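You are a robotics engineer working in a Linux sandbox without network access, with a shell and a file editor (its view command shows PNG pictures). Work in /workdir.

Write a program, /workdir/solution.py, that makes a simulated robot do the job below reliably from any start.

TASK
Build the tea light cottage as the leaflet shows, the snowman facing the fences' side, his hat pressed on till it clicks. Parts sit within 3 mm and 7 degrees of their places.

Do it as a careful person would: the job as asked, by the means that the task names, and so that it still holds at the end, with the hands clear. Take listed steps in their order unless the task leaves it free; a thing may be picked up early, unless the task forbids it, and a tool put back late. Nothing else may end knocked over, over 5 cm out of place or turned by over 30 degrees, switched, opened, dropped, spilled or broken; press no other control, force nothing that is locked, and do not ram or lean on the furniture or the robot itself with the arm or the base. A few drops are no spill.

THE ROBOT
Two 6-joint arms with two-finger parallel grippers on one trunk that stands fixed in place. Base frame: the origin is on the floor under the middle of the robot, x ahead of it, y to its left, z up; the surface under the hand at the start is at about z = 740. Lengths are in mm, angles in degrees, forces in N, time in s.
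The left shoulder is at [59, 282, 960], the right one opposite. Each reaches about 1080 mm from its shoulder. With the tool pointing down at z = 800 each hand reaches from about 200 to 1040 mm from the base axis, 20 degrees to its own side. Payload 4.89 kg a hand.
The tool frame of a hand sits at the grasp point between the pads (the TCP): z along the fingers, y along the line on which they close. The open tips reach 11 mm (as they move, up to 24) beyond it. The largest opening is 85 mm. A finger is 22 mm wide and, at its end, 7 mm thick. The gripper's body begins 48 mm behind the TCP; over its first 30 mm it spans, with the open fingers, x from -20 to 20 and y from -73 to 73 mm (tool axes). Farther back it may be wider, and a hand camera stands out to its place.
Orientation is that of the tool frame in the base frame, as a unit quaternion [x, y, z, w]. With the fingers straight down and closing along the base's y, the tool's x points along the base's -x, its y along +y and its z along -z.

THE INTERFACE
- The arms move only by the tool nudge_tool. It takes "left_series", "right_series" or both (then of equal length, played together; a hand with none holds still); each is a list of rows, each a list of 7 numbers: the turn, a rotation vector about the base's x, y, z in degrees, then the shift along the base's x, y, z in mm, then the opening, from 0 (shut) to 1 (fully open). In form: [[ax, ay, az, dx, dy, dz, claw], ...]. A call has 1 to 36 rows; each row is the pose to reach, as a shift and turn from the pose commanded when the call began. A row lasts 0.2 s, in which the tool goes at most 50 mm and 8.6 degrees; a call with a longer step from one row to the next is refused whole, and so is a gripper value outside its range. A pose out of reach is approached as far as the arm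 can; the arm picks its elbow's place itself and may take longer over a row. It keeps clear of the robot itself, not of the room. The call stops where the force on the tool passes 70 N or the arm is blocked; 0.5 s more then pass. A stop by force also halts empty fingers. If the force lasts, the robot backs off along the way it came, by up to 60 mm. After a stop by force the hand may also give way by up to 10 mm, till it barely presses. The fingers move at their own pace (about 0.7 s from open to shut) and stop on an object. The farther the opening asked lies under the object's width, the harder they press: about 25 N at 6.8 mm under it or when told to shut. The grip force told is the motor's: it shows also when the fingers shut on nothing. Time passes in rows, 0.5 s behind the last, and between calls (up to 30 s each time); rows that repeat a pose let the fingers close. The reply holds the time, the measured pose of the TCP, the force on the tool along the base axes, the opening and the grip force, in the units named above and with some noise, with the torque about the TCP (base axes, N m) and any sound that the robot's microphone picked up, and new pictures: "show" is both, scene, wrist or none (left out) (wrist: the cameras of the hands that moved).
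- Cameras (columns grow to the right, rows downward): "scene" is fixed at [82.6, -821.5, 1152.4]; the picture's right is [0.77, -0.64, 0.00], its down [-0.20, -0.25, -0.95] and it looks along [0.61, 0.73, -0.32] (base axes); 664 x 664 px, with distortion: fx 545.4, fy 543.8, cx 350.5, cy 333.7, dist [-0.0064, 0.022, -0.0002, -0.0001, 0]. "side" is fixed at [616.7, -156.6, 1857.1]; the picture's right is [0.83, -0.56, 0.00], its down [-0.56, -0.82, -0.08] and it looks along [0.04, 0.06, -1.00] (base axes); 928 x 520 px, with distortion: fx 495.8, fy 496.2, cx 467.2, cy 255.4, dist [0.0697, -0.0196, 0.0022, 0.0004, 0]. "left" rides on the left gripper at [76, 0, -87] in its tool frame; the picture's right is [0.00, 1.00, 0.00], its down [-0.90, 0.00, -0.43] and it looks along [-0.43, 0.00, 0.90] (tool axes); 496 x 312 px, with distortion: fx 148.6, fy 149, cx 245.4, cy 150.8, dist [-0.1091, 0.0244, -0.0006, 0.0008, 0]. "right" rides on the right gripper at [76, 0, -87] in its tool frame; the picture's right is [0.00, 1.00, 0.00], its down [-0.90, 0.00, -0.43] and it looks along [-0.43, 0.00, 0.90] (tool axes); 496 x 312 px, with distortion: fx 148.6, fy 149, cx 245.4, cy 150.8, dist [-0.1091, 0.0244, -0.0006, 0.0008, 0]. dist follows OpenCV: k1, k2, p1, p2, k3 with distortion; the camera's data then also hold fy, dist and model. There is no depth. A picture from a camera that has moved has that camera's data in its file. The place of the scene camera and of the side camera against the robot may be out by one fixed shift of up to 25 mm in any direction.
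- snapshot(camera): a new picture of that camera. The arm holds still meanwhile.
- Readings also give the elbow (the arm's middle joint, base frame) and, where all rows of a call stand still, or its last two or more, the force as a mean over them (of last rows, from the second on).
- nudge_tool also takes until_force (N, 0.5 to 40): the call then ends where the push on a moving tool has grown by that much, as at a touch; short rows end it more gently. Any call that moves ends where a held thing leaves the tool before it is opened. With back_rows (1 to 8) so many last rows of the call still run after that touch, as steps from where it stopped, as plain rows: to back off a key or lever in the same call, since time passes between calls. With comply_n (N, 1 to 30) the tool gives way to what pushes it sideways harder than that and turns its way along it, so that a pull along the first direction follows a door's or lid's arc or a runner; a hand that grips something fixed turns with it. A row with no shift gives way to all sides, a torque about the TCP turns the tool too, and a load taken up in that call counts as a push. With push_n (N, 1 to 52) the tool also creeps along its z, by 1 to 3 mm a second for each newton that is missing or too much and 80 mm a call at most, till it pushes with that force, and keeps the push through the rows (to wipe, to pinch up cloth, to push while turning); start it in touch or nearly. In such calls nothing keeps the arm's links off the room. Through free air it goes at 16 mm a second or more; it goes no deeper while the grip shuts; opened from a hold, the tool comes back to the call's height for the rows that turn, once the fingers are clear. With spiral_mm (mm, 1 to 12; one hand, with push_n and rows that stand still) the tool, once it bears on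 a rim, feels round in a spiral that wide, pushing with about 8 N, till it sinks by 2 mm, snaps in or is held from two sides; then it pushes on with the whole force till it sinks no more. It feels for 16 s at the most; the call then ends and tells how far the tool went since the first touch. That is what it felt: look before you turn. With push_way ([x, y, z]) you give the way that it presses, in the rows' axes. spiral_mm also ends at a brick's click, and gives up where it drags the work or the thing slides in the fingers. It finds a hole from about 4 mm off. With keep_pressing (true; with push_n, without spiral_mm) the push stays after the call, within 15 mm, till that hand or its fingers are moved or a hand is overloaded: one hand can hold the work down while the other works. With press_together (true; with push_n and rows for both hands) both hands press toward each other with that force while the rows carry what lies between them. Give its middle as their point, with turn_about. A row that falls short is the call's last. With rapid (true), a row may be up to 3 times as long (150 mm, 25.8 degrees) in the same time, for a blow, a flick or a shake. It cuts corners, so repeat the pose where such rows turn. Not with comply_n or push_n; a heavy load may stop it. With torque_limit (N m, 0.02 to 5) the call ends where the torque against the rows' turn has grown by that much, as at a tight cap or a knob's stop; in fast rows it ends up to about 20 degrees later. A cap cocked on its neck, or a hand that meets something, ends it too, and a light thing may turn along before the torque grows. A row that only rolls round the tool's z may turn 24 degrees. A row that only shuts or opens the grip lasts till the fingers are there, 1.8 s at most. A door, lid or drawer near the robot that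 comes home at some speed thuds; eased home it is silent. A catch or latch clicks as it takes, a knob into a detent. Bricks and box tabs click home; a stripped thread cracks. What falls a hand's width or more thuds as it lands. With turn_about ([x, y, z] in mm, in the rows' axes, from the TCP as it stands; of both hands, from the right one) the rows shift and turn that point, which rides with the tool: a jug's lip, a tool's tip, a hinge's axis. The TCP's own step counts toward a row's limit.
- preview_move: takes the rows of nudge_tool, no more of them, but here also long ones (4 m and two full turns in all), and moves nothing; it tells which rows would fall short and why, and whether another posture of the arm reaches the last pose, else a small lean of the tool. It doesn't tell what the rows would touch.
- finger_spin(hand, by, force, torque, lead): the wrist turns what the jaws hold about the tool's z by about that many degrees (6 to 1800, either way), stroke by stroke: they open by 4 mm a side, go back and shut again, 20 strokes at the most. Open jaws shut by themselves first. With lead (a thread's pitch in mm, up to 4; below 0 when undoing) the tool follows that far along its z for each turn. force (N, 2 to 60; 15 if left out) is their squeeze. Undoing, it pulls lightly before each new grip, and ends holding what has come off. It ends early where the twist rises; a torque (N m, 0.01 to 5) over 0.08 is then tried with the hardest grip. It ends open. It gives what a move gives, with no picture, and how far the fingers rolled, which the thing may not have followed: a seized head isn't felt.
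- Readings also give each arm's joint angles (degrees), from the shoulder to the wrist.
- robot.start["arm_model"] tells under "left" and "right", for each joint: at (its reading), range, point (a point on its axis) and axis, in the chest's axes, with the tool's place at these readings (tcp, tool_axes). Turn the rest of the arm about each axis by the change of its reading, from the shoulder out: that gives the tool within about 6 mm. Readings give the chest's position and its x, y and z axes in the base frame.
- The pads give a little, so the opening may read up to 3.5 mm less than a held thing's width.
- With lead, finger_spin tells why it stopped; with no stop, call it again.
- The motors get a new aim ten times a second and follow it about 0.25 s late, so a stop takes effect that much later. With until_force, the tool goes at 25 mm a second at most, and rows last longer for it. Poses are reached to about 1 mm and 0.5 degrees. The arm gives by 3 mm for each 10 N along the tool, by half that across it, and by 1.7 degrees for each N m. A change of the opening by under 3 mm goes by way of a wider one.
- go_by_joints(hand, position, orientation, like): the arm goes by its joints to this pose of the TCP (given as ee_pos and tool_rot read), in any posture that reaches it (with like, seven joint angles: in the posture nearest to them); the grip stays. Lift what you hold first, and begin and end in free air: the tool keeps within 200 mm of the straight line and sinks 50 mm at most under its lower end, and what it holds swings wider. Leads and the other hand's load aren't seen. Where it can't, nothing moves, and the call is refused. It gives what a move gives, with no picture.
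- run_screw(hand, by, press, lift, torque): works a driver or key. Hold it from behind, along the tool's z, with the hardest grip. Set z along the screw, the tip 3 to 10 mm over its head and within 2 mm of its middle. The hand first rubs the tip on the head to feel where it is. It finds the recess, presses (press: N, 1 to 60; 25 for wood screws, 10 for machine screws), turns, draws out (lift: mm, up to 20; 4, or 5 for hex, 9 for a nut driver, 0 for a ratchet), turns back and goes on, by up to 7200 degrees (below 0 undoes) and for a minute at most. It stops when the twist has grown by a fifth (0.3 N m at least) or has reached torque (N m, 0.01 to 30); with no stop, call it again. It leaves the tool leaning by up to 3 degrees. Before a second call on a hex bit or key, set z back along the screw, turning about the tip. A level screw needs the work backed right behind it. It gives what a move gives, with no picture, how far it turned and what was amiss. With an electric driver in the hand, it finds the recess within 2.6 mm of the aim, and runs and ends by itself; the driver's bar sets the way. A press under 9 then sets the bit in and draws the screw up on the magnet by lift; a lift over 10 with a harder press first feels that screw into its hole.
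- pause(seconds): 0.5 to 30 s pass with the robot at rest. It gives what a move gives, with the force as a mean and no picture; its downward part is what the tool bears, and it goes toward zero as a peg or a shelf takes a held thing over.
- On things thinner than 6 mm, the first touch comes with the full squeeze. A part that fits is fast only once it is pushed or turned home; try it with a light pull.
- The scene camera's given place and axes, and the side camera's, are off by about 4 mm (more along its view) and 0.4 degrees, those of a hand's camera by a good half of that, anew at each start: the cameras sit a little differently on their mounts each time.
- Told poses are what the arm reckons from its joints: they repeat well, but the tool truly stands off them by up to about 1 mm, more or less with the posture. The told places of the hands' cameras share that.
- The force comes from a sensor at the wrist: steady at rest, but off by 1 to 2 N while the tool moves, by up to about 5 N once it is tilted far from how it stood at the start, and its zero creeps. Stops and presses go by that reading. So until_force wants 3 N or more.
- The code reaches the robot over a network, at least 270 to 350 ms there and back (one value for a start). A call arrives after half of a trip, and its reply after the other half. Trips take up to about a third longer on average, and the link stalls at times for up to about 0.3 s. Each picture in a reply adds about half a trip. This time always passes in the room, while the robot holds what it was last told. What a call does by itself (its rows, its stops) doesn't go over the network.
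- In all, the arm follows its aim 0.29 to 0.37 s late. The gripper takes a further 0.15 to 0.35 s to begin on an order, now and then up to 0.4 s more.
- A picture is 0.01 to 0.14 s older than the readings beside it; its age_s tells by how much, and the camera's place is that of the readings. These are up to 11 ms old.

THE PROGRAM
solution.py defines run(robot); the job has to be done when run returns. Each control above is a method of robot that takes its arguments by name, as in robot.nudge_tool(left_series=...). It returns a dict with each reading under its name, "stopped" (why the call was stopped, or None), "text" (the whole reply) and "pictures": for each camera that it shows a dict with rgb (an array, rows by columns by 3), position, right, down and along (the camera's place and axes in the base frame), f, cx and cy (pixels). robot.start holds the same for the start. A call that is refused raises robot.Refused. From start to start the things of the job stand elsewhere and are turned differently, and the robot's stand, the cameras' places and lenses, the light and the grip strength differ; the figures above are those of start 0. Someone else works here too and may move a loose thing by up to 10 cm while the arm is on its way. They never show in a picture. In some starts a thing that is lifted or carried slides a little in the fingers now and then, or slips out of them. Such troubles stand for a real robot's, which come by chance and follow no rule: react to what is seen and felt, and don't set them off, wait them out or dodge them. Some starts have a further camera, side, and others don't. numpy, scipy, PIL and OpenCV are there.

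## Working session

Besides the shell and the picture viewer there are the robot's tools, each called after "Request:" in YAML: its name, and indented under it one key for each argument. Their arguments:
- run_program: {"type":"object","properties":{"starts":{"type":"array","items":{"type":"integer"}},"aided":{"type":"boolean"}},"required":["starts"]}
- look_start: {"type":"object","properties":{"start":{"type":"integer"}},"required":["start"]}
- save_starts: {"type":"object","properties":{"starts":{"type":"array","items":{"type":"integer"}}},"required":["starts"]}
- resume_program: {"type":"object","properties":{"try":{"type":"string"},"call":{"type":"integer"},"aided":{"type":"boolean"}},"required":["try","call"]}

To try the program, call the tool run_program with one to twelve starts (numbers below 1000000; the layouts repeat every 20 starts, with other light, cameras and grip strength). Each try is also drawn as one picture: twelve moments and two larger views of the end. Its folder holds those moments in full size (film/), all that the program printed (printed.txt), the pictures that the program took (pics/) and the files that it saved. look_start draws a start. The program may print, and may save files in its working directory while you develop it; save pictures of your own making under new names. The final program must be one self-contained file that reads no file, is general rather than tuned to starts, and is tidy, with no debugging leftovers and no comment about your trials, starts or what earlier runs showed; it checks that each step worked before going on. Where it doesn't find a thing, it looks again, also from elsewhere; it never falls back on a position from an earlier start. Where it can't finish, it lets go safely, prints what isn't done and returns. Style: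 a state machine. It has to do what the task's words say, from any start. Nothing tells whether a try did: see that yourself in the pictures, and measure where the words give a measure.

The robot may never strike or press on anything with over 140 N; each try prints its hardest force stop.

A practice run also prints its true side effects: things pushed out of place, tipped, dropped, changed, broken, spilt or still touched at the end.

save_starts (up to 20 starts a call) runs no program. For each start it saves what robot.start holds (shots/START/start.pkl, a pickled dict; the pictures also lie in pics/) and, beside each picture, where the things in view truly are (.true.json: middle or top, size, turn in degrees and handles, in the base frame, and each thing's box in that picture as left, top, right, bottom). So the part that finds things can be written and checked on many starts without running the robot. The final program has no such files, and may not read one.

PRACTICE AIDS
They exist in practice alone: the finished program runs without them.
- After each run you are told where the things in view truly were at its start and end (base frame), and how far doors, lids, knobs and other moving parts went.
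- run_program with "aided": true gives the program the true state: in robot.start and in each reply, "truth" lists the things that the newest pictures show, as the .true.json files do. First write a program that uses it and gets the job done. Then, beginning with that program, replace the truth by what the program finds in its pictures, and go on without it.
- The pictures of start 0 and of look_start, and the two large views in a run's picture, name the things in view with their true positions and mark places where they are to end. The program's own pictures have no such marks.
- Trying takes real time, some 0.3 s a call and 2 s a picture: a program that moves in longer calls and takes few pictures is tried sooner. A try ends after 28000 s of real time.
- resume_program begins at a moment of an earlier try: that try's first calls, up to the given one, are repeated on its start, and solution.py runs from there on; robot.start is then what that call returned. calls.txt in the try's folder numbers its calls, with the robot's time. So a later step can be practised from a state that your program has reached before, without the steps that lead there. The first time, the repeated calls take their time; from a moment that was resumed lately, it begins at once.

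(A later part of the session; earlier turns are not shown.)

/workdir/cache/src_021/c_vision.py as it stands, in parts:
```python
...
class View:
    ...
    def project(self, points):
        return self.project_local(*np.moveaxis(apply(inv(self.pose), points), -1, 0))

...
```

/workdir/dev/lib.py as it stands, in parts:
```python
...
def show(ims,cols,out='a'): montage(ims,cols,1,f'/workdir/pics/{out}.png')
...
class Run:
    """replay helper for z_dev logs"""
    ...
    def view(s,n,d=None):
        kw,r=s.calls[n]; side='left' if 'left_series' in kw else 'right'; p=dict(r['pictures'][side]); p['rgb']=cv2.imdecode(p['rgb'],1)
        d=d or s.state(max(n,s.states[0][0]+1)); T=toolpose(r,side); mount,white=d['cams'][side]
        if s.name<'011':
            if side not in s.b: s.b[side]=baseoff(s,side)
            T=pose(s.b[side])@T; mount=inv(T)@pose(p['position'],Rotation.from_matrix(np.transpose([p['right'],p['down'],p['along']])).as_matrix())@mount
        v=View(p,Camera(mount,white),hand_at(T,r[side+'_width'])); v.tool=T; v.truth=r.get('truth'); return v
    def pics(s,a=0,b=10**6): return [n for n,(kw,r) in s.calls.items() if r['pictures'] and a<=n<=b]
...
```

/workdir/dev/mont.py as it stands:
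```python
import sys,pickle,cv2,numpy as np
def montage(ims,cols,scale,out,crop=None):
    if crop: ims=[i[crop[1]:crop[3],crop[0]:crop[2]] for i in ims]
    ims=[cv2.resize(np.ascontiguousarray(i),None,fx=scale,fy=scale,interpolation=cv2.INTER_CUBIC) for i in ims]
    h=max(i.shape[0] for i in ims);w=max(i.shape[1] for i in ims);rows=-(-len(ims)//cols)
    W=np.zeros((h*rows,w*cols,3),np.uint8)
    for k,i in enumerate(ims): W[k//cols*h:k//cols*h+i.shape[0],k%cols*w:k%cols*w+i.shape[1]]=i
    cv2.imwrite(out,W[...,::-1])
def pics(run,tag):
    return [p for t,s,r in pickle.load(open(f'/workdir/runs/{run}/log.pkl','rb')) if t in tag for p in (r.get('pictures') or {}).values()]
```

```bash
cd /workdir; awk '/^c188 recover/,/^c221 recover/' runs/021_start52/dev.txt | cut -c1-150 | tail -22; echo ... door; awk '/=== 6 door/,/=== 7 side/' runs/021_start52/dev.txt | grep -E "===|landed|recover|look->|placed" | cut -c1-110 | awk '/landed/{printf "%s;", $0; next} {print}' | sed 's/      landed//g' | cut -c1-900; grep -E "placed window" -B3 runs/021_start52/dev.txt | cut -c1-130 | tail -6;  awk '/=== 12 chimney/,/=== 13 fir/' runs/021_start52/dev.txt | grep -E "===|recover|track|best|FUZZ|look->" | cut -c1-130
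```

```text
      landed [-0.   1.1 10.8] -0.4 f3
c205 seat->ALIGN 0s height 17.1 side [0.3 1.3] -0.4
    load foot[2.2 0.5 2.4] rot[-0.3 -0.  -0.3] [err [-0.4 -0.   0.8] yaw 1 tilt 0/0]
    place d[ 0.9  0.2 -0.2] q0.92
    c208 [3] z839.1 F[0.6, 1.6, 2.6] T[-0.15, 0.29, -0.17] w77.6 F-STOP 
      landed [-0.2 -0.1  9.8] 1.2 f3
c209 seat->ALIGN 0s height 16.1 side [ 0.  -0.1] 1.2
    load foot[2.3 0.5 2.4] rot[-0.3 -0.  -0.3] [err [-0.5  0.6  1. ] yaw 0 tilt 0/0]
    place d[ 0.8  0.  -0.2] q0.91
    c212 [3] z839.2 F[0.9, 1.4, 3.2] T[-0.12, 0.35, -0.08] w77.6 F-STOP 
      landed [ 1.  -0.2  9.9] -0.5 f3
c213 seat->ALIGN 0s height 15.9 side [1. 0.] -0.6
    load foot[2.3 0.5 2.4] rot[-0.3 -0.  -0.3] [err [-0.7  0.7  0.8] yaw 0 tilt 0/0]
    place d[ 1.   0.3 -0.2] q0.90
    c216 [3] z840.0 F[2.6, 0.7, 2.4] T[-0.11, 0.37, -0.03] w77.6 F-STOP 
      landed [ 0.4  1.9 10.7] 0.1 f3
c218 recover->CARRY 0s Step 6: the window gable does not go into its place.
    load foot[0.7 0.2 0.7] rot[-0.2 -0.  -0.1] [err [-0.3 -0.6 47.6] yaw 0 tilt 0/0]
    place d[ 0.3 -0.6 -0.1] q0.74
    c220 [12] z874.2 F[1.7, 1.4, 1.9] T[-0.13, 0.38, -0.12] w0.0 stopped in row 4 (left hand): the force on the tool passed its limit at 70 N (the rea
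    c221 [] z874.3 F[1.3, 1.2, 1.5] T[-0.08, 0.29, -0.09] w8.1  stops so far: 1, the hardest at 70 N
c221 recover->SEARCH 0s Step 6: the window gable has slipped.
... door
c245 choose->LOOK 0s === 6 door gable left cost 1.6 final True
c247 look->PICK 0s [734.6 251.3 746.8] l0 [err [ 0.4 -0.7  0.8] yaw -0 tilt 0/0] slant 0 w6
 [-1.7  0.  75.5] -0.3 f3; [-2.2 -0.5 75.9] -0.4 f3; [-1.9  0.5 75.6] -0.4 f3; [-1.8  0.4 75.6] -0.4 f3; [-1.6  0.1 75.6] -0.4 f3; [-2.4 -0.6 75.7] -0.4 f3; [-1.9  0.1 75.6] -0.4 f3;c282 recover->CARRY 0s Step 7: the door gable does not go into its place.
 [-2.5 -0.4 75.8] -0.4 f3; [-2.5 -0.1 75.8] -0.4 f3; [-2.3 -0.2 75.6] -0.4 f3; [-2.4  0.1 75.6] -0.4 f3; [-2.4  0.  75.8] -0.4 f3; [-2.1 -0.2 75.8] -0.4 f3; [-1.9 -0.1 76. ] -0.4 f3;c312 recover->CARRY 0s Step 7: the door gable does not go into its place.
 [-2.1 -0.3 75.7] -0.4 f3; [-2.1 -0.2 75.6] -0.4 f3; [-2.1  0.2 75.9] -0.4 f3; [-2.2  0.1 75.8] -0.4 f3; [-2.2 -0.1 75.8] -0.4 f3; [-2.4 -0.1 75.6] -0.4 f3; [-2.4  0.4 75.7] -0.4 f3;c342 recover->SET_DOWN 0s Step 7: the door gable does not go into its place.
 [-0.3 -0.3  0.4] 0.0 f4;c350 choose->LOOK 0s === 6 door gable left cost 3.3 final True
c357 look->PICK 1s [401.2 220.7 740.4] l0 [err [ 0.2 -0.3  0.4] yaw -0 tilt 0/0] slant 0 w6
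 [ 3.3 -0.2 74.7] -0.4 f3; [ 2.5  0.2 75.2] -0.5 f3; [ 2.5 -0.4 75.3] -0.5 f3; [ 2.9 -0.3 74.8] -0.5 f3; [ 2.8 -0.1 74.7] -0.5 f3; [ 2.9  0.2 74.7] -0.5 f3; [ 2.4 -0.5 74.9] -0.5 f3;c393 recover->CARRY 0s Step 7: the door gable does not go into its place.
 [ 2.4 -0.2  1.3] -0.4 f6;    placed door gable d0.9 a0.4 [0.4 0.3 0.7] [ 0.2  0.  -0.4] q0.91
c402 choose->LOOK 0s === 7 side wall left cost 1.4 final True
    c244 [] z920.3 F[-1.0, 0.1, 0.5] T[-0.01, -0.11, -0.01] w14.0  stops so far: 1, the hardest at 70 N
    c245 [] z949.9 F[-0.4, -0.2, 0.9] T[0.01, -0.03, -0.01] w85.1  stops so far: 1, the hardest at 70 N
    place d[-0.2  0.   0.2] q0.83
    placed window gable d1.2 a0.4 [ 0.1 -0.3  1.1] [-0.   0.3  0.1] q0.78
c610 choose->LOOK 0s === 12 chimney right cost 2.6 final True
c616 look->PICK 11s [ 818.  -274.5  740.3] l0 [err [-0.  -0.5  0.8] yaw 0 tilt 0/0] slant 0 w24
  FUZZ drop chimney at 18/21 [612.9 -29.7 961.5]
c626 recover->SEARCH 0s Step 13: the chimney has slipped.
    best chimney sh0.76 g328 [ 742.3 -118.6  750. ] l85 3s
c630 choose->LOOK 0s === 12 chimney right cost 6.2 final True
c636 look->PICK 7s [ 737.3 -102.7  750.5] l85 [err [ 0.5 -0.4  0.7] yaw -0 tilt 85/85] slant 5 w24
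c649 choose->LOOK 0s === 12 chimney right cost 6.0 final True
c656 look->PICK 2s [ 400.6 -200.   750.4] l85 [err [-0.1 -0.2  0.6] yaw 0 tilt 85/85] slant 25 w24
c665 recover->CARRY 0s Step 13: the plinth is not where it was.
c668 recover->CARRY 0s Step 13: the plinth is not where it was.
c671 recover->SET_DOWN 0s Step 13: the plinth is not where it was.
    best chimney sh0.73 g103 [ 400.2 -200.5  740.1] l0 3s
c680 choose->LOOK 0s === 12 chimney left cost 1.4 final True
c688 look->PICK 1s [ 399.9 -200.3  740.2] l0 [err [-0.1 -0.3  0.7] yaw 0 tilt 0/0] slant 0 w24
c703 choose->LOOK 0s === 13 fir right cost 1.6 final True
```

```bash
cd /workdir/dev; export OMP_NUM_THREADS=1 OPENBLAS_NUM_THREADS=1; cat > t85.py <<'E'
from lib import *
ims=[]
def crop(name,n,pt,h=70):
    Q=Run(name); n=Q.pics(n)[0]; v=Q.view(n); c=v.project(np.array(pt,float)).astype(int); c=np.clip(c,h,v.size-h)
    ims.append(cv2.resize(v.rgb[c[1]-h:c[1]+h,c[0]-h:c[0]+h],(380,380),interpolation=cv2.INTER_CUBIC))
crop('021_start44',206,(706,127,780)); crop('021_start44',208,(706,127,780))
crop('021_start53',389,(725,-260,790)); crop('021_start53',407,(455,-85,767))
crop('021_start46',415,(770,-180,790)); crop('021_start46',640,(813,-166,751))
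crop('021_start52',101,(600,60,830)); crop('021_start40',364,(611,31,850),100)
show(ims,4)
E
python3 t85.py
```

```text
(no output)
```

View /workdir/pics/a.png

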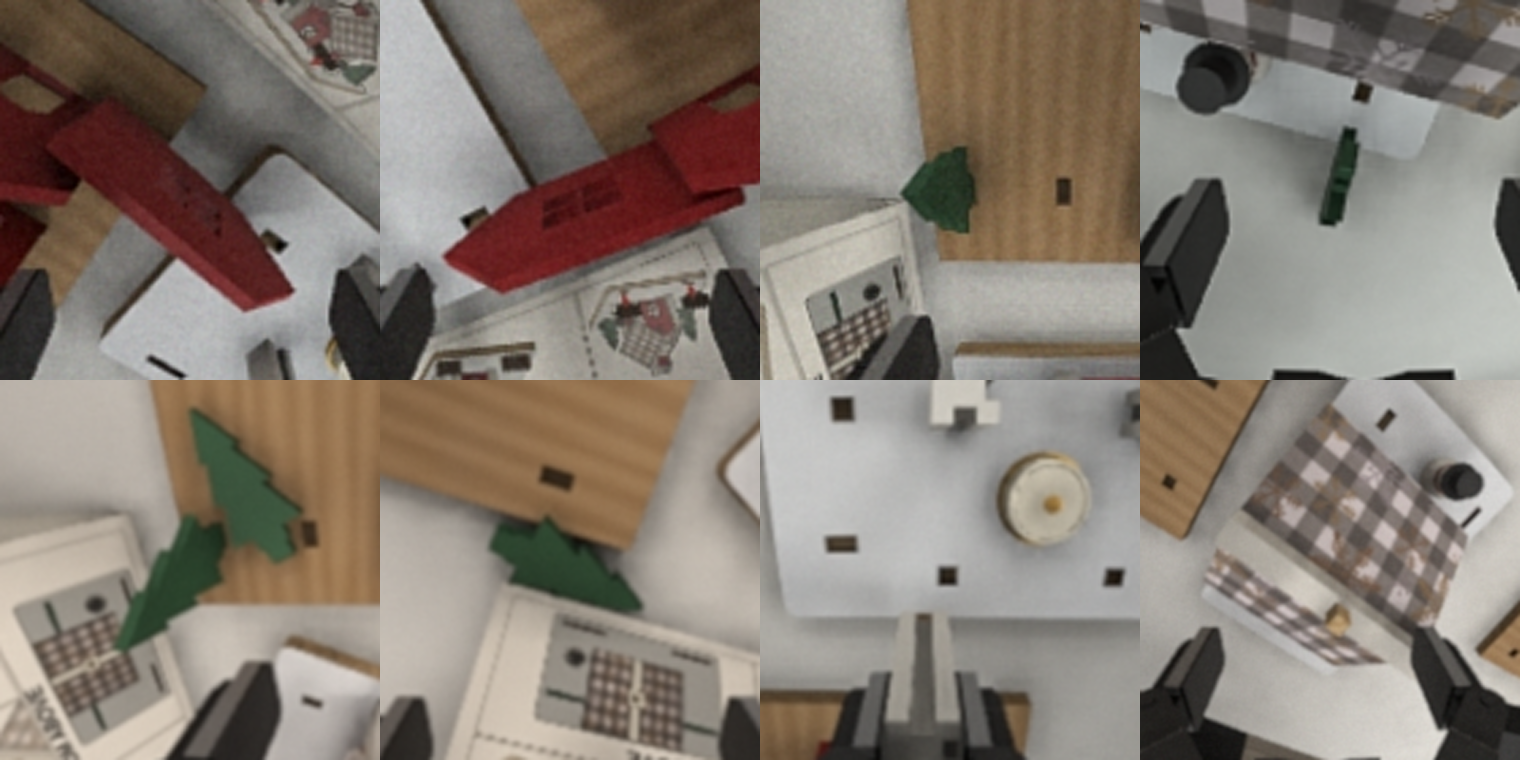

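```bash
cd /workdir; ls; wc -l src/*.py; cat src/g_world.py
```

```text
cache
dev
mk.sh
mkfuzz.sh
pics
runs
shots
show_truth.py
solution.py
src
start0
   237 src/a_geometry.py
   261 src/b_models.py
   264 src/c_vision.py
   248 src/d_search.py
   217 src/e_arm.py
   174 src/f_plan.py
   208 src/g_world.py
   458 src/h_build.py
  2067 total


# ------------------------------------------------------------------------------------- world

FOUND, SURE, CERTAIN = 0.2, 0.6, 0.8  # shares of the error that a thing must explain
TRAYS = ('large tray', 'small tray')
CARRIERS = (*TRAYS, 'plinth')


def composite(kind, riders):
    """A carrier and the (name, offset) parts that stand in it, as one kind of thing."""
    return replace(kind, shape=Shape(kind.shape.source + [
        (apply(offset, corners), *colours)
        for name, offset in riders for corners, *colours in KINDS[name].shape.source]))


def stances(name, tops=(0, TRAY, PLINTH), upright=False):
    """The poses in which a thing can rest at these heights, but for its position and heading."""
    rests = resting_poses(name)
    if not KINDS[name].pinches:
        return shift(z=TABLE_Z) @ rests[:1]
    poses = [shift(z=TABLE_Z + top) @ rest for top in tops for rest in rests[:1 if upright else None]]
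    sunk = [shift(z=TABLE_Z + top - SOCKET) for top in tops if top and name in SOCKETS]
    return np.array(poses + sunk)


def levelled(body, stance):
    """The body's pose, put into a stance with the least turn and with no shift of its middle."""
    result = about(body.middle, least_turn(body.pose[:3, :3] @ stance[2, :3], Z)) @ body.pose
    result[2, 3] = stance[2, 3]
    return result


def best_merits(merits, count):
    return sorted(merits, key=lambda found: -found.share)[:count]


def better(found, other, margin=0.03):
    """The first merit, unless the other one is clearly higher."""
    return other if other.share > found.share + margin else found


class World:
    """What is known of the table and of the things on it."""

    def __init__(self):
        self.table = Body('table', TABLE, shift(z=TABLE_Z))
        self.bodies, self.walls, self.area = [self.table], [], None
        self.seats = {}  # for a part that stands in the plinth or a tray: that, and its pose there

    def enclose(self):
        """Puts the room's walls behind the leaflet's stand and at the table's left edge."""
        self.area[1, 0] = self.named('leaflet')[0].pose[0, 3] + 195
        far, left = self.area[1]
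        self.walls = [Body('wall', Shape([(box(x, y, (0, 1500)), 'table')]), pose())
                      for x, y in (((far, far + 300), 1500), (1500, (left, left + 300)))]

    def named(self, *names):
        return [body for body in self.bodies if body.name in names]

    def without(self, *bodies):
        return [body for body in self.bodies if body not in bodies]

    def riders(self, carrier):
        return [part for part, (base, _) in self.seats.items() if base is carrier]

    def ground(self, point):
        """How high over the table the plinth or tray under a point is."""
        nearness = trace([self.table, *self.named(*CARRIERS)], np.r_[point[:2], TABLE_Z + 50], -Z[None])[0][0]
        return min((0, TRAY, PLINTH), key=lambda top: abs(50 - 1 / nearness - top))

    def seat(self, part, carrier, offset):
        self.seats[part] = carrier, offset
        part.pose = carrier.pose @ offset

    def put(self, body, new_pose):
        body.pose = new_pose
        for part in self.riders(body):
            part.pose = new_pose @ self.seats[part][1]

    def forget(self, body):
        self.seats.pop(body, None)
        self.bodies = self.without(body)

    def discover(self, names, views, upright=True):
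        """Searches for one more thing of each name, a tray with its parts. True if it found any."""
        search, count = Search(views, self.bodies, self.area), len(self.bodies)
        for name in names:
            kind, found = KINDS[name], None
            riders = [rider for rider in SLOTS.get(name, ()) if KINDS[rider[0]].slotted]
            poses = stances(name, (0, TRAY), True) if upright else stances(name)
            for _ in range(3):
                if found is None or found.share < (0.1 if name == 'leaflet' else 1.5 * FOUND):
                    other = search.best(composite(kind, riders), poses, bool(kind.pinches))
                    found = other if found is None or other.share > found.share else found
            if found.share > FOUND or name in ('plinth', 'leaflet'):
                body = Body(name, kind.shape, found.body.pose)
                for part_name, offset in riders:
                    self.seat(Body(part_name, KINDS[part_name].shape, None), body, offset)
                for new in [body, *self.riders(body)]:
                    self.bodies.append(new)
                    search.add(new)
        return len(self.bodies) > count

    def sight(self, carrier, views):
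        """The carrier's pose, fitted with what stands firmly in it; None if it isn't about there."""
        group = [body for body in (carrier, *self.riders(carrier)) if body.name not in ('roof', 'chimney')]
        righting = levelled(carrier, stances(carrier.name)[0]) @ inv(carrier.pose)
        seen = [body.at(righting @ body.pose) for body in group]
        found = fit(seen, views, self.without(*group), (3, 3, 1, 0.15, 0.15, 2))
        return seen[0].pose if found > 0.4 else None

    def track(self, carrier, views):
        """Updates a carrier's pose, after a search if it has been moved. False if it isn't seen."""
        before, seen = carrier.pose, self.sight(carrier, views)
        if seen is None:
            riders = self.riders(carrier)
            kind = composite(KINDS[carrier.name], [(part.name, self.seats[part][1]) for part in riders])
            search = Search(views, self.without(carrier, *riders), self.area)
            found = search.best(kind, stances(carrier.name), False)
            self.put(carrier, found.body.pose)
            seen = self.sight(carrier, views) if found.share > FOUND else None
        self.put(carrier, before if seen is None else seen)
        return seen is not None

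    def settle(self, trial, views, rest):
        """The merit of a loose part, fitted; it rests flat unless the views clearly show it tilted."""
        free = merit(trial, views, rest, grid(10, 1)).body
        free.pose = likeliest_turn(free, views, rest)
        fit([free], views, rest, (4, 4, 4, 8, 8, 8), reaches=(5, 3, 2, 1.5))
        kind = KINDS[free.name]
        flats = [free.at(levelled(free, stance @ roll)) for roll in turns(max(kind.symmetry, kind.lookalikes))
                 for stance in stances(free.name, [self.ground(free.middle)])]
        flat = min(flats, key=lambda flat: norm(flat.corners - free.corners))
        fit([flat], views, rest, (3, 3, 0.3, 0, 0, 6), reaches=(3, 2, 1.5))
        tilted, resting = merit(free, views, rest), merit(flat, views, rest)
        possible = gap(free, [self.table, *self.named(*CARRIERS)]) > -2.5
        return better(resting, tilted, 0.04) if possible else resting

    def identify(self, body, views, rest):
        """The merit of a loose part, fitted as it seems to lie and, in doubt, in other stances."""
        found, rivals = self.settle(body, views, rest), []
        if found.share < CERTAIN:
            for stance in stances(body.name, [self.ground(body.middle)]):
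                trials = [body.at(pose((body.middle - trial.middle) * (1, 1, 0)) @ trial.pose)
                          for trial in map(body.at, turns(12) @ stance)]
                rivals += best_merits([merit(trial, views[-3:], rest, grid(15, 1.5)) for trial in trials], 2)
        for rival in best_merits(rivals, 4):
            found = better(found, self.settle(rival.body, views, rest))
        return found

    def find_near(self, part, views):
        """The merit of a loose part where it is expected or, failing that, round about."""
        rest = self.without(part)
        found = self.identify(part, views, rest)
        if found.share < SURE:
            near = np.clip(part.middle[:2] + [[-140], [140]], *self.area)
            other = Search(views, rest, near).best(KINDS[part.name], stances(part.name), True).body
            far = norm(other.middle - found.body.middle) > 10
            found = better(found, (self.identify if far else self.settle)(other, views, rest))
        return found

    def locate(self, part, views):
        """Updates a part's pose from close views, also if it was moved. False if it isn't there."""
        if part in self.seats:
            self.track(self.seats[part][0], views)
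            standing, rest = part.at(part.pose), self.without(part)
            fit([standing], views, rest, (0.4, 0.4, 0.1, 0, 0, 1), reaches=(2, 1.5))
            found = merit(standing, views, rest)
            if found.share < SURE:
                found = better(found, self.find_near(part, views), 0.15)
        else:
            found = self.find_near(part, views)
        if norm(found.body.middle - part.middle) > 5:
            self.seats.pop(part, None)
        part.pose = found.body.pose
        return found.share > FOUND

    def strayed(self, part, view):
        """Whether a view shows a loose part away from its pose, or not at all."""
        found = merit(part, [view], self.bodies, grid(48, 1.5))
        return found.share < 0 or norm(found.body.middle - part.middle) > 4

    def missing(self, part, views):
        """Whether the views should show much of the part's outline, and do not."""
        rest = self.without(part)
        shown = sum(Outline([part], view, rest).share.sum() for view in views)
        return shown > 60 and fit([part.at(part.pose)], views, rest, np.ones(6), reaches=(2.5, 1.5)) < 0.3

    def clearing(self, part):
        """A point of the table near the robot that has much room round it."""
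        points = np.array([(x, y, TABLE_Z) for x in range(400, 760, 20) for y in range(-400, 300, 20)])
        room = np.min([body.shape.distance(apply(inv(body.pose), points + 10 * Z))
                       for body in self.without(part, self.table)], axis=0)
        return points[np.argmax(room.clip(0, 130) - norm(points - (520, 0, TABLE_Z), axis=1) / 10)]

    def stopovers(self, part):
        """Places where a part can be set down to be gripped anew: free slots, then the table."""
        for tray in self.named(*TRAYS):
            for name, slot in SLOTS[tray.name]:
                vacant = gap(part.at(tray.pose @ slot), self.without(part, tray, self.table)) > 3
                if SOCKETS[name] == SOCKETS.get(part.name) and vacant:
                    yield Place(tray, slot, SOCKET)
        x, y, _ = self.clearing(part)
        rolls = turns(min(KINDS[part.name].lookalikes, 6))
        for rest in resting_poses(part.name)[int(KINDS[part.name].slotted):]:
            for roll, direction in itertools.product(rolls if lean(rest) > 45 else rolls[:1], turns(8)):
                yield Place(self.table, shift(x, y) @ direction @ rest @ roll, 0)
```

```bash
cd /workdir; cat src/h_build.py
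```

```text
# ----------------------------------------------------------------------------- state machine

# Places over the table for the hand cameras: x, y and how far the tool leans forward.
SURVEY = {'right': ((400, -450, 0), (580, -450, 0), (700, -450, 18), (700, -200, 18), (580, -150, 0),
                    (400, -150, 0)),
          'left': ((400, 290, 0), (580, 290, 0), (700, 200, 18), (400, 80, 0))}
ATTEMPTS = 12  # for each step
IN_PADS = np.array([1, 0, 1, 0, 1, 0])  # the shifts and turns that closing pads leave as they are
FAR_SLIDE = 14
HOLDING_TORQUE = 130  # N mm; with more, a part may turn between the pads
GUIDES = {'hat': ('snowman',), 'chimney': ('roof',),  # what leads a part in, if not the plinth alone
          **dict.fromkeys(('window gable', 'door gable', 'side wall'), ('plinth', 'post'))}


class State(Enum):
    SURVEY = auto()
    CHOOSE = auto()
    SEARCH = auto()
    LOOK = auto()
    PICK = auto()
    CARRY = auto()
    ALIGN = auto()
    SEAT = auto()
    PRESS = auto()
    CHECK = auto()
    RECOVER = auto()
    SET_DOWN = auto()
    INSPECT = auto()
    FINISH = auto()


def lookout(x, y, tilt=0, yaw=0, height=290):
    """The tool's pose that puts its camera over a point of the table."""
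    return (shift(x, y, TABLE_Z + height) @ turn(Z, yaw) @ turn(Y, -tilt) @ DOWN
            @ pose(np.negative(CAMERA_AT)))


def bearing(arm, point):
    return np.degrees(np.arctan2(*(point - arm.shoulder)[1::-1]))


def all_round(arm, point):
    """Poses of the tool at a point, from which its camera looks down from three sides."""
    return [tool_pose((*point, 0, 0, bearing(arm, point) + yaw)) for yaw in (-115, 0, 115)]


def beside(tool):
    """The pose, shifted along the fingers' line, so that the camera sees the faces that they grip."""
    across = tool[:3, 1] * (1, 1, 0)
    return pose(70 * across * np.sign(across @ (300 * X - tool[:3, 3])) + 10 * Z) @ tool


def misplacement(part, place):
    """How far a part is from a place, in mm and degrees, with its symmetry allowed for."""
    error, symmetry = inv(place) @ part.pose, KINDS[part.name].symmetry
    twisted = (heading(error) * symmetry + 180) % 360 - 180
    return (norm(apply(error, part.shape.middle) - part.shape.middle),
            np.hypot(lean(error), twisted / symmetry * (symmetry < 24)))


class Builder:
    """Takes each part of the leaflet's steps from where it lies to its place."""

    def __init__(self, robot):
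        self.arms = [Arm(robot, 'right'), Arm(robot, 'left')]
        self.arm, self.world = self.arms[0], World()
        self.built, self.astray = [], []
        self.move = self.goal = self.guesses = self.last_seen = self.left_seat = None
        self.attempts, self.failed, self.surveyed = 0, [], False

    def run(self):
        state = State.SURVEY
        while state is not State.FINISH:
            try:
                state = getattr(self, state.name.lower())()
            except Trouble as trouble:
                print(f'Step {len(self.built) + 1}: {trouble}.')
                self.attempts += 1
                state = State.RECOVER if self.attempts < ATTEMPTS + 4 else State.FINISH
        self.finish()

    # Moving and looking

    @property
    def plinth(self):
        return self.world.named('plinth')[0]

    def obstacles(self, arm):
        others = [keep_out(other.tool[:3, 3]) for other in self.arms if other is not arm]
        return self.world.without(arm.load) + self.world.walls + others

    def use(self, arm):
        """Makes this the working arm, with the other one out of its way."""
        for other in self.arms:
            if other is not arm and norm(other.aim - other.parking) > 5:
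                self.arm = other
                other.travel(other.parking, self.obstacles(other))
        self.arm = arm

    def views_from(self, arm, poses):
        """Views from those of the poses that the arm can get to, or from near them."""
        self.use(arm)
        views = []
        for wanted in poses:
            goal = arm.vantage(wanted, self.obstacles(arm))
            way = None if goal is None else arm.route(goal, self.obstacles(arm))
            if way is not None:
                with contextlib.suppress(OutOfReach):
                    views.append(arm.follow(way, OPEN, look=True))
        return views

    def views_round(self, point):
        """Views of the table round a point, by the arm on that side."""
        arm = min(self.arms, key=lambda arm: norm(arm.shoulder - point))
        return self.views_from(arm, all_round(arm, np.r_[point[:2], TABLE_Z + 155]))

    def calibrate(self, arm, views):
        """Fits the mount of an arm's camera on the plinth, seen from several sides."""
        x, y, _ = self.plinth.pose[:3, 3]
        close = self.views_from(arm, [tool_pose((x, y, TABLE_Z + 145, 0, 0, yaw)) for yaw in (-115, 0, 115)])
        found = fit([self.plinth], views + close, self.world.bodies, (10, 10, 0, 0, 0, 5),
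                    reaches=(6, 4, 2.5, 1.5, 1.5), mount_spread=(3, 3, 8, 0.5, 0.5, 0.5))
        return found > 0.45

    def plan(self, parts, arms):
        """The best move for any of the parts: to the step's place, or else to a stopover."""
        name, offset = STEPS[len(self.built)]
        outward = unit((offset[:3, 3] - STEPS[0][1][:3, 3]) * (1, 1, 0))
        place = Place(self.plinth, offset, KINDS[name].entry, True, 16 * outward)
        planners = [Planner(part, self.world.bodies + self.world.walls, self.arms, self.failed) for part in parts]
        moves = [planner.move(planner.part.pose, place, arms) for planner in planners]
        if any(moves):
            return min(filter(None, moves), key=lambda move: move.cost)
        detours = (planner.detour(place, list(self.world.stopovers(planner.part)), arms) for planner in planners)
        return next(filter(None, detours), None)

    def lose(self, part):
        """Notes that a part is no longer where it was known to be."""
        self.last_seen = part.middle
        self.world.forget(part)

    def measure(self, part, views):
        """Updates the part's pose and the move. False if the move has to be chosen anew."""
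        expected = part.middle
        if not views:
            raise Trouble(f'there is no way to look at the {part.name}')
        if not self.world.locate(part, views):
            part.pose = pose(expected - part.middle) @ part.pose
            self.lose(part)
            raise Trouble(f'the {part.name} is not where it was')
        self.move = self.plan([part], [self.arm])
        return self.move is not None and norm(part.middle - expected) < 25

    def sight_load(self, view, jolted=False):
        """Fits the held part, which may have slid down between the pads, or turned if it was jolted."""
        arm, part = self.arm, self.arm.load
        across, pads = arm.tool[:3, 1], apply(arm.tool, (fingertip(arm.width) - 10) * Z)
        sag = unit(across[2] * across - Z)
        frame = pose(pads, np.c_[np.cross(across, sag), across, sag])
        gripped, rest = (part.pose if jolted else arm.tool @ inv(arm.first_grip)), self.world.without(part)
        spread = (0.2, 0.15, 0.5 if jolted else 2, 0.1, 2 if jolted else 0.2, KINDS[part.name].doubt)
        trials = []
        for k in range(8):
            trial = part.at((about(pads, turn(across, 4 * k - 16)) if jolted else pose(3 * k * sag)) @ gripped)
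            found = fit([trial], [view], rest, spread, frame, (2.5, 1.5, 1.2), shadowed=True)
            moved = min(norm((trial.pose - known)[:3, 3]) for known in (gripped, part.pose))
            trials.append((found - 0.03 * (moved > 2) - 0.007 * moved, trial.pose))
        part.pose = max(trials, key=lambda trial: trial[0])[1]
        arm.grip = inv(part.pose) @ arm.tool
        if jolted:
            arm.first_grip = arm.grip

    def sight_place(self, views, guess, doubt=1.0):
        """The pose of the move's place, from a guess and from what guides the part there."""
        place, carrier = self.move.place, self.move.place.carrier
        if carrier is self.world.table:
            return place.pose
        names = GUIDES.get(self.move.part.name, [carrier.name]) if place.final else [carrier.name]
        guides = [body for body in (carrier, *self.world.riders(carrier)) if body.name in names]
        seen = [body.at(guess @ inv(place.pose) @ body.pose) for body in guides]
        fit(seen, views, self.world.without(*guides), np.multiply(doubt, (0.8, 0.8, 0.35, 0.1, 0.1, 0.3)),
            pose(guess[:3, 3] + SOCKET * Z), (1 + 2 * doubt, 2, 1.5))
        return seen[0].pose @ inv(guides[0].pose) @ place.pose

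    def watch_carrier(self, view):
        """Makes sure that what the held part goes onto has not been moved; else finds it anew."""
        arm, carrier = self.arm, self.move.place.carrier
        if carrier is not self.world.table:
            seen = self.world.sight(carrier, [view])
            if seen is None or norm(apply(seen, carrier.shape.corners) - carrier.corners, axis=1).max() > 4:
                higher = [arm.follow(arm.line(shift(z=60) @ arm.aim), look=True) for _ in range(2)]
                self.world.track(carrier, higher)
                raise Trouble(f'the {carrier.name} is not where it was')

    def in_place(self, views):
        """Whether the views show the part that was let go in its place, turned the right way."""
        part, rest = self.move.part, self.world.without(self.move.part)
        part.pose = self.goal
        place = self.sight_place(views, self.move.place.pose)
        seen = part.at(place)
        fit([seen], views, rest, (1, 1, 1.5, 1.5, 1.5, 3))
        seen.pose = likeliest_turn(seen, views, rest)
        distance, angle = misplacement(seen, place)
        return distance < 2.5 and angle < 6 and merit(seen, views, rest).share > FOUND

    def height(self):
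        """How far the held part is over its place."""
        return self.arm.load.pose[2, 3] - self.goal[2, 3]

    def lower(self, height, force, step):
        """Lowers the held part to a height over its place. True if it met that force on the way."""
        poses = self.arm.line(shift(z=min(height - self.height(), 0)) @ self.arm.aim, step)
        return any(self.arm.send(poses[k:k + 36], until_force=force) for k in range(0, len(poses), 36))

    def enter(self):
        """Eases the part through its entry. A wide one is hardly pushed, lest it turn in the pads."""
        arm, entry, lever = self.arm, self.move.place.entry, max(KINDS[self.arm.load.name].foot)
        hanging = arm.force[2]
        for force in (3, 5, 8, 13):
            guided = self.height() < entry - 2 and force <= 8
            if force * lever > HOLDING_TORQUE and not guided:
                break
            if not self.lower(entry - 6, force, 0.35):
                return lever < 30 or arm.force[2] - hanging < 2
            if arm.clicked or self.height() < 2:
                return True
        return False

    def sink(self):
        """Lowers the entered part till it bears; if it sticks before its place, it is pushed."""
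        if not (self.lower(9, 6, 4.5) or self.lower(-14, 6, 1.5)):
            raise Trouble(f'nothing carries the {self.arm.load.name}')
        if self.height() > 2:
            self.lower(-14, 13, 1.5)

    def let_go(self):
        """Opens the fingers a little and draws the hand back."""
        arm = self.arm
        arm.load = None
        arm.follow([], arm.held_width + RELEASE)
        arm.follow(arm.line(arm.aim @ shift(z=-BACK_OFF), 12))

    # States

    def survey(self):
        """Looks over the table, calibrates both cameras and finds all the things."""
        world = self.world = World()
        seen, yaw = {}, 25 * ((self.attempts + 1) % 3 - 1)
        for arm in self.arms:
            seen[arm] = self.views_from(arm, [lookout(*point, yaw) for point in SURVEY[arm.side]])
            arm.camera.white = table_white(seen[arm])
        views = sum(seen.values(), [])
        world.area = table_area(views)
        world.discover((*CARRIERS, 'roof', 'leaflet'), views)
        world.enclose()
        if not all(self.calibrate(arm, seen[arm]) for arm in reversed(self.arms)):
            raise Trouble('the plinth is not to be seen')
        for tray in world.named(*TRAYS):
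            world.track(tray, best_views(tray, views, 4))
        world.bodies = world.without(*world.named('leaflet', 'roof'))
        world.discover(('roof', 'leaflet', 'chimney', 'hat', 'tea light', 'snowman'), views)
        world.enclose()
        self.surveyed = True
        return State.CHOOSE

    def choose(self):
        """Chooses the part, the arm and the grip for the next step; loose parts go first."""
        if len(self.built) == len(STEPS):
            return State.INSPECT
        parts = [part for part in self.world.named(STEPS[len(self.built)][0]) if part not in self.built]
        if not parts:
            return State.SEARCH
        loose = [part for part in parts if part not in self.world.seats]
        self.move = self.plan(loose, self.arms) or self.plan([p for p in parts if p not in loose], self.arms)
        if not self.move:
            self.lose(parts[0])
            raise Trouble(f'there is no way to grip the {parts[0].name}')
        return State.LOOK

    def search(self):
        """Looks for the next part: where it was last seen, then all over the table."""
        name, world = STEPS[len(self.built)][0], self.world
        points = [np.array([x, y, TABLE_Z]) for y in (-100, -400, 200) for x in (480, 760)]
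        if self.last_seen is not None:
            points = [self.last_seen, *sorted(points, key=lambda point: norm(point - self.last_seen))]
        for point in points:
            views = self.views_round(point)
            for carrier in world.named(*CARRIERS):
                if views and norm((carrier.middle - point)[:2]) < 200:
                    world.track(carrier, views)
            if views and world.discover([name], views, upright=False):
                return State.CHOOSE
        raise Trouble(f'the {name} is not to be seen')

    def look(self):
        """Measures the part from close by and settles the grip."""
        part, arm, views = self.move.part, self.move.arm, []
        if KINDS[part.name].faced or part not in self.world.seats:
            views = self.views_from(arm, all_round(arm, part.middle + 65 * Z))
        if not views or self.measure(part, views):
            over = part.pose @ self.move.grip @ shift(z=-75)
            if self.measure(part, views + self.views_from(arm, [beside(over), over])):
                return State.PICK
        raise Trouble(f'the {part.name} lies otherwise than it seemed')

    def pick(self):
        """Grips the part and lifts it clear."""
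        move, arm, part = self.move, self.arm, self.move.part
        tool, rest = part.pose @ move.grip, self.world.without(part)
        arm.follow([], move.width + APPROACH)
        view = arm.travel(tool @ shift(z=-BACK_OFF), self.obstacles(arm), look=part not in self.world.seats)
        if view and not self.failed and self.world.strayed(part, view):
            raise Trouble(f'the {part.name} has been moved')
        if arm.send(arm.line(tool, 4) + [tool], until_force=6) and norm((arm.tool - tool)[:3, 3]) > 2:
            raise Trouble(f'the fingers met something over the {part.name}')
        arm.follow([], 0)
        if not -4 < arm.width - move.width < 2.5:
            arm.follow([], max(arm.width, move.width) + APPROACH)
            raise Trouble(f'the fingers did not close on the {part.name}')
        self.left_seat = self.world.seats.pop(part, None)
        slack = inv(arm.tool) @ tool
        part.pose = arm.tool @ twist(np.r_[slack[:3, 3], rotation_vector(slack)] * IN_PADS) @ inv(move.grip)
        arm.hold(part)
        self.guesses = Guesses(KINDS[part.name])
        lift = next((rise for rise in (25, 45, 65) if gap(part.at(shift(z=rise) @ part.pose), rest) > 4), 90)
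        arm.follow(arm.line(shift(z=lift) @ arm.aim, 7))
        return State.CARRY

    def carry(self):
        """Brings the part over its place."""
        arm, place = self.arm, self.move.place
        view = arm.travel(place.above(HOVER) @ arm.grip, self.obstacles(arm), look=True)
        self.sight_load(view)
        self.watch_carrier(view)
        self.goal = self.sight_place([view], place.pose)
        return State.ALIGN

    def align(self):
        """Holds the part just over its entry and measures both once more; if it slid far, it goes back."""
        arm, poise = self.arm, shift(z=self.move.place.entry + POISE)
        arm.send(arm.line(poise @ self.goal @ arm.grip, 5), look=True, until_force=12)
        self.sight_load(arm.view())
        if arm.slide > FAR_SLIDE and self.left_seat and self.attempts < 3:
            self.move.place, self.left_seat = Place(*self.left_seat, SOCKET), None
            raise Trouble(f'the {arm.load.name} has slid between the pads and needs a new grip')
        self.goal = self.sight_place([arm.view()], self.goal, 0.4)
        return State.SEAT

    def seat(self):
        """Lowers the part into its place; where it lands on a rim, it tries a little to the side."""
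        arm, place, guesses = self.arm, self.move.place, self.guesses
        start = shift(z=place.entry + POISE - 1) @ self.goal @ spot(*guesses.best[:2], 0, guesses.best[2])
        arm.follow(arm.line(start @ arm.grip, 3))
        home = np.clip(place.entry / 2, 3, 15)
        if self.enter() or self.height() < home:
            self.sink()
        if arm.load.name == 'hat' and place.final and (arm.clicked or self.height() < place.entry - 2):
            return State.PRESS
        if self.height() < home:
            return State.CHECK
        landed, grip = inv(self.goal) @ arm.load.pose, arm.grip
        rise = shift(z=max(place.entry + POISE - self.height(), POISE))
        view = arm.follow(arm.line(rise @ arm.aim, 5), look=True)
        sunk = landed[2, 3] < place.entry - 2
        if sunk:
            self.sight_load(view, jolted=True)
        guesses.note(np.r_[landed[:2, 3], heading(landed)], sunk and lean(grip @ inv(arm.grip)) < 1)
        if guesses.misses % 7 == 0:
            raise Trouble(f'the {arm.load.name} does not go into its place')
        return State.ALIGN

    def press(self):
        """Presses the hat on till it clicks."""
        for force in (15, 25, 38):
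            if not self.arm.clicked:
                self.arm.send(self.arm.line(shift(z=-16) @ self.arm.aim, 1), until_force=force)
        if not self.arm.clicked and self.height() > 1.5:
            raise Trouble('the hat does not click')
        return State.CHECK

    def check(self):
        """Lets go of the part and sees whether it stands in its place; in doubt, from more sides."""
        arm, part, place = self.arm, self.move.part, self.move.place
        self.let_go()
        views = self.views_from(arm, [beside(arm.aim @ shift(z=-20))])
        if not (views and self.in_place(views)):
            views += self.views_from(arm, all_round(arm, part.middle + 90 * Z))
            if not (views and self.in_place(views)):
                raise Trouble(f'the {part.name} is not in its place')
        if place.carrier is not self.world.table:
            self.world.seat(part, place.carrier, place.offset)
        self.move, self.failed = None, []
        if place.final:
            self.built.append(part)
            self.attempts, self.last_seen = 0, None
        return State.CHOOSE

    def recover(self):
        """Gets the hand clear after some trouble, and says how to go on."""
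        arm, dropped = self.arm, self.arm.slipped and self.arm.width < 1.5
        if dropped:
            self.lose(arm.load)
            arm.load = None
            arm.send([], RELEASE)
        elif self.move:
            self.failed.append(self.move)
        if not arm.clear([arm.aim], self.obstacles(arm), 14):
            way = Z * max(BACK_OFF, self.move.place.entry) if arm.load else -BACK_OFF * arm.aim[:3, 2]
            arm.send(arm.line(pose(way) @ arm.aim, 8), until_force=20)
        if arm.load:
            given_up = arm.slipped or self.attempts >= ATTEMPTS or self.failed.count(self.move) > 2
            return State.SET_DOWN if given_up else State.CARRY
        self.move = None
        if self.attempts >= ATTEMPTS:
            return State.FINISH
        if not self.surveyed:
            return State.SURVEY
        return State.SEARCH if dropped else State.CHOOSE

    def set_down(self):
        """Sets the held part down as it hangs: on a free spot of the table, if there is a way there."""
        arm, part, point = self.arm, self.arm.load, self.world.clearing(self.arm.load)
        way = point - np.r_[part.middle[:2], part.corners[:, 2].min()]
        self.goal = pose(way) @ part.pose
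        tools = [about(point, swing) @ pose(way) @ arm.aim for swing in turns(12)]
        tools = [tool for tool in tools if arm.posture(tool) and arm.posture(tool @ shift(z=-BACK_OFF))]
        tools.sort(key=lambda tool: -arm.room(tool, OPEN, self.world.without(part, self.world.table), 40))
        routes = (arm.route(shift(z=40) @ tool, self.obstacles(arm)) for tool in tools)
        with contextlib.suppress(Trouble):
            arm.follow(next(filter(None, routes), []))
        self.lower(-12, 4, 3)
        self.lose(part)
        self.let_go()
        return State.SEARCH if self.attempts < ATTEMPTS else State.FINISH

    def inspect(self):
        """Looks round the cottage; a part that shows clearly, but not in its place, isn't done."""
        point = self.plinth.middle + 270 * Z
        arm = min(self.arms, key=lambda arm: norm(arm.shoulder - point))
        views = self.views_from(arm, all_round(arm, point))
        if views and self.world.track(self.plinth, views):
            self.astray = [part.name for part in self.built if self.world.missing(part, views)]
        return State.FINISH

    def finish(self):
        """Clears the hands away and reports."""
        try:
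            self.use(None)
        except Trouble as trouble:
            print(f'At the end, {trouble}.')
        missing = self.astray + [name for name, _ in STEPS[len(self.built):]]
        print(f'Not done: {", ".join(missing)}.' if missing else 'The cottage is built.')


def run(robot):
    Builder(robot).run()
```

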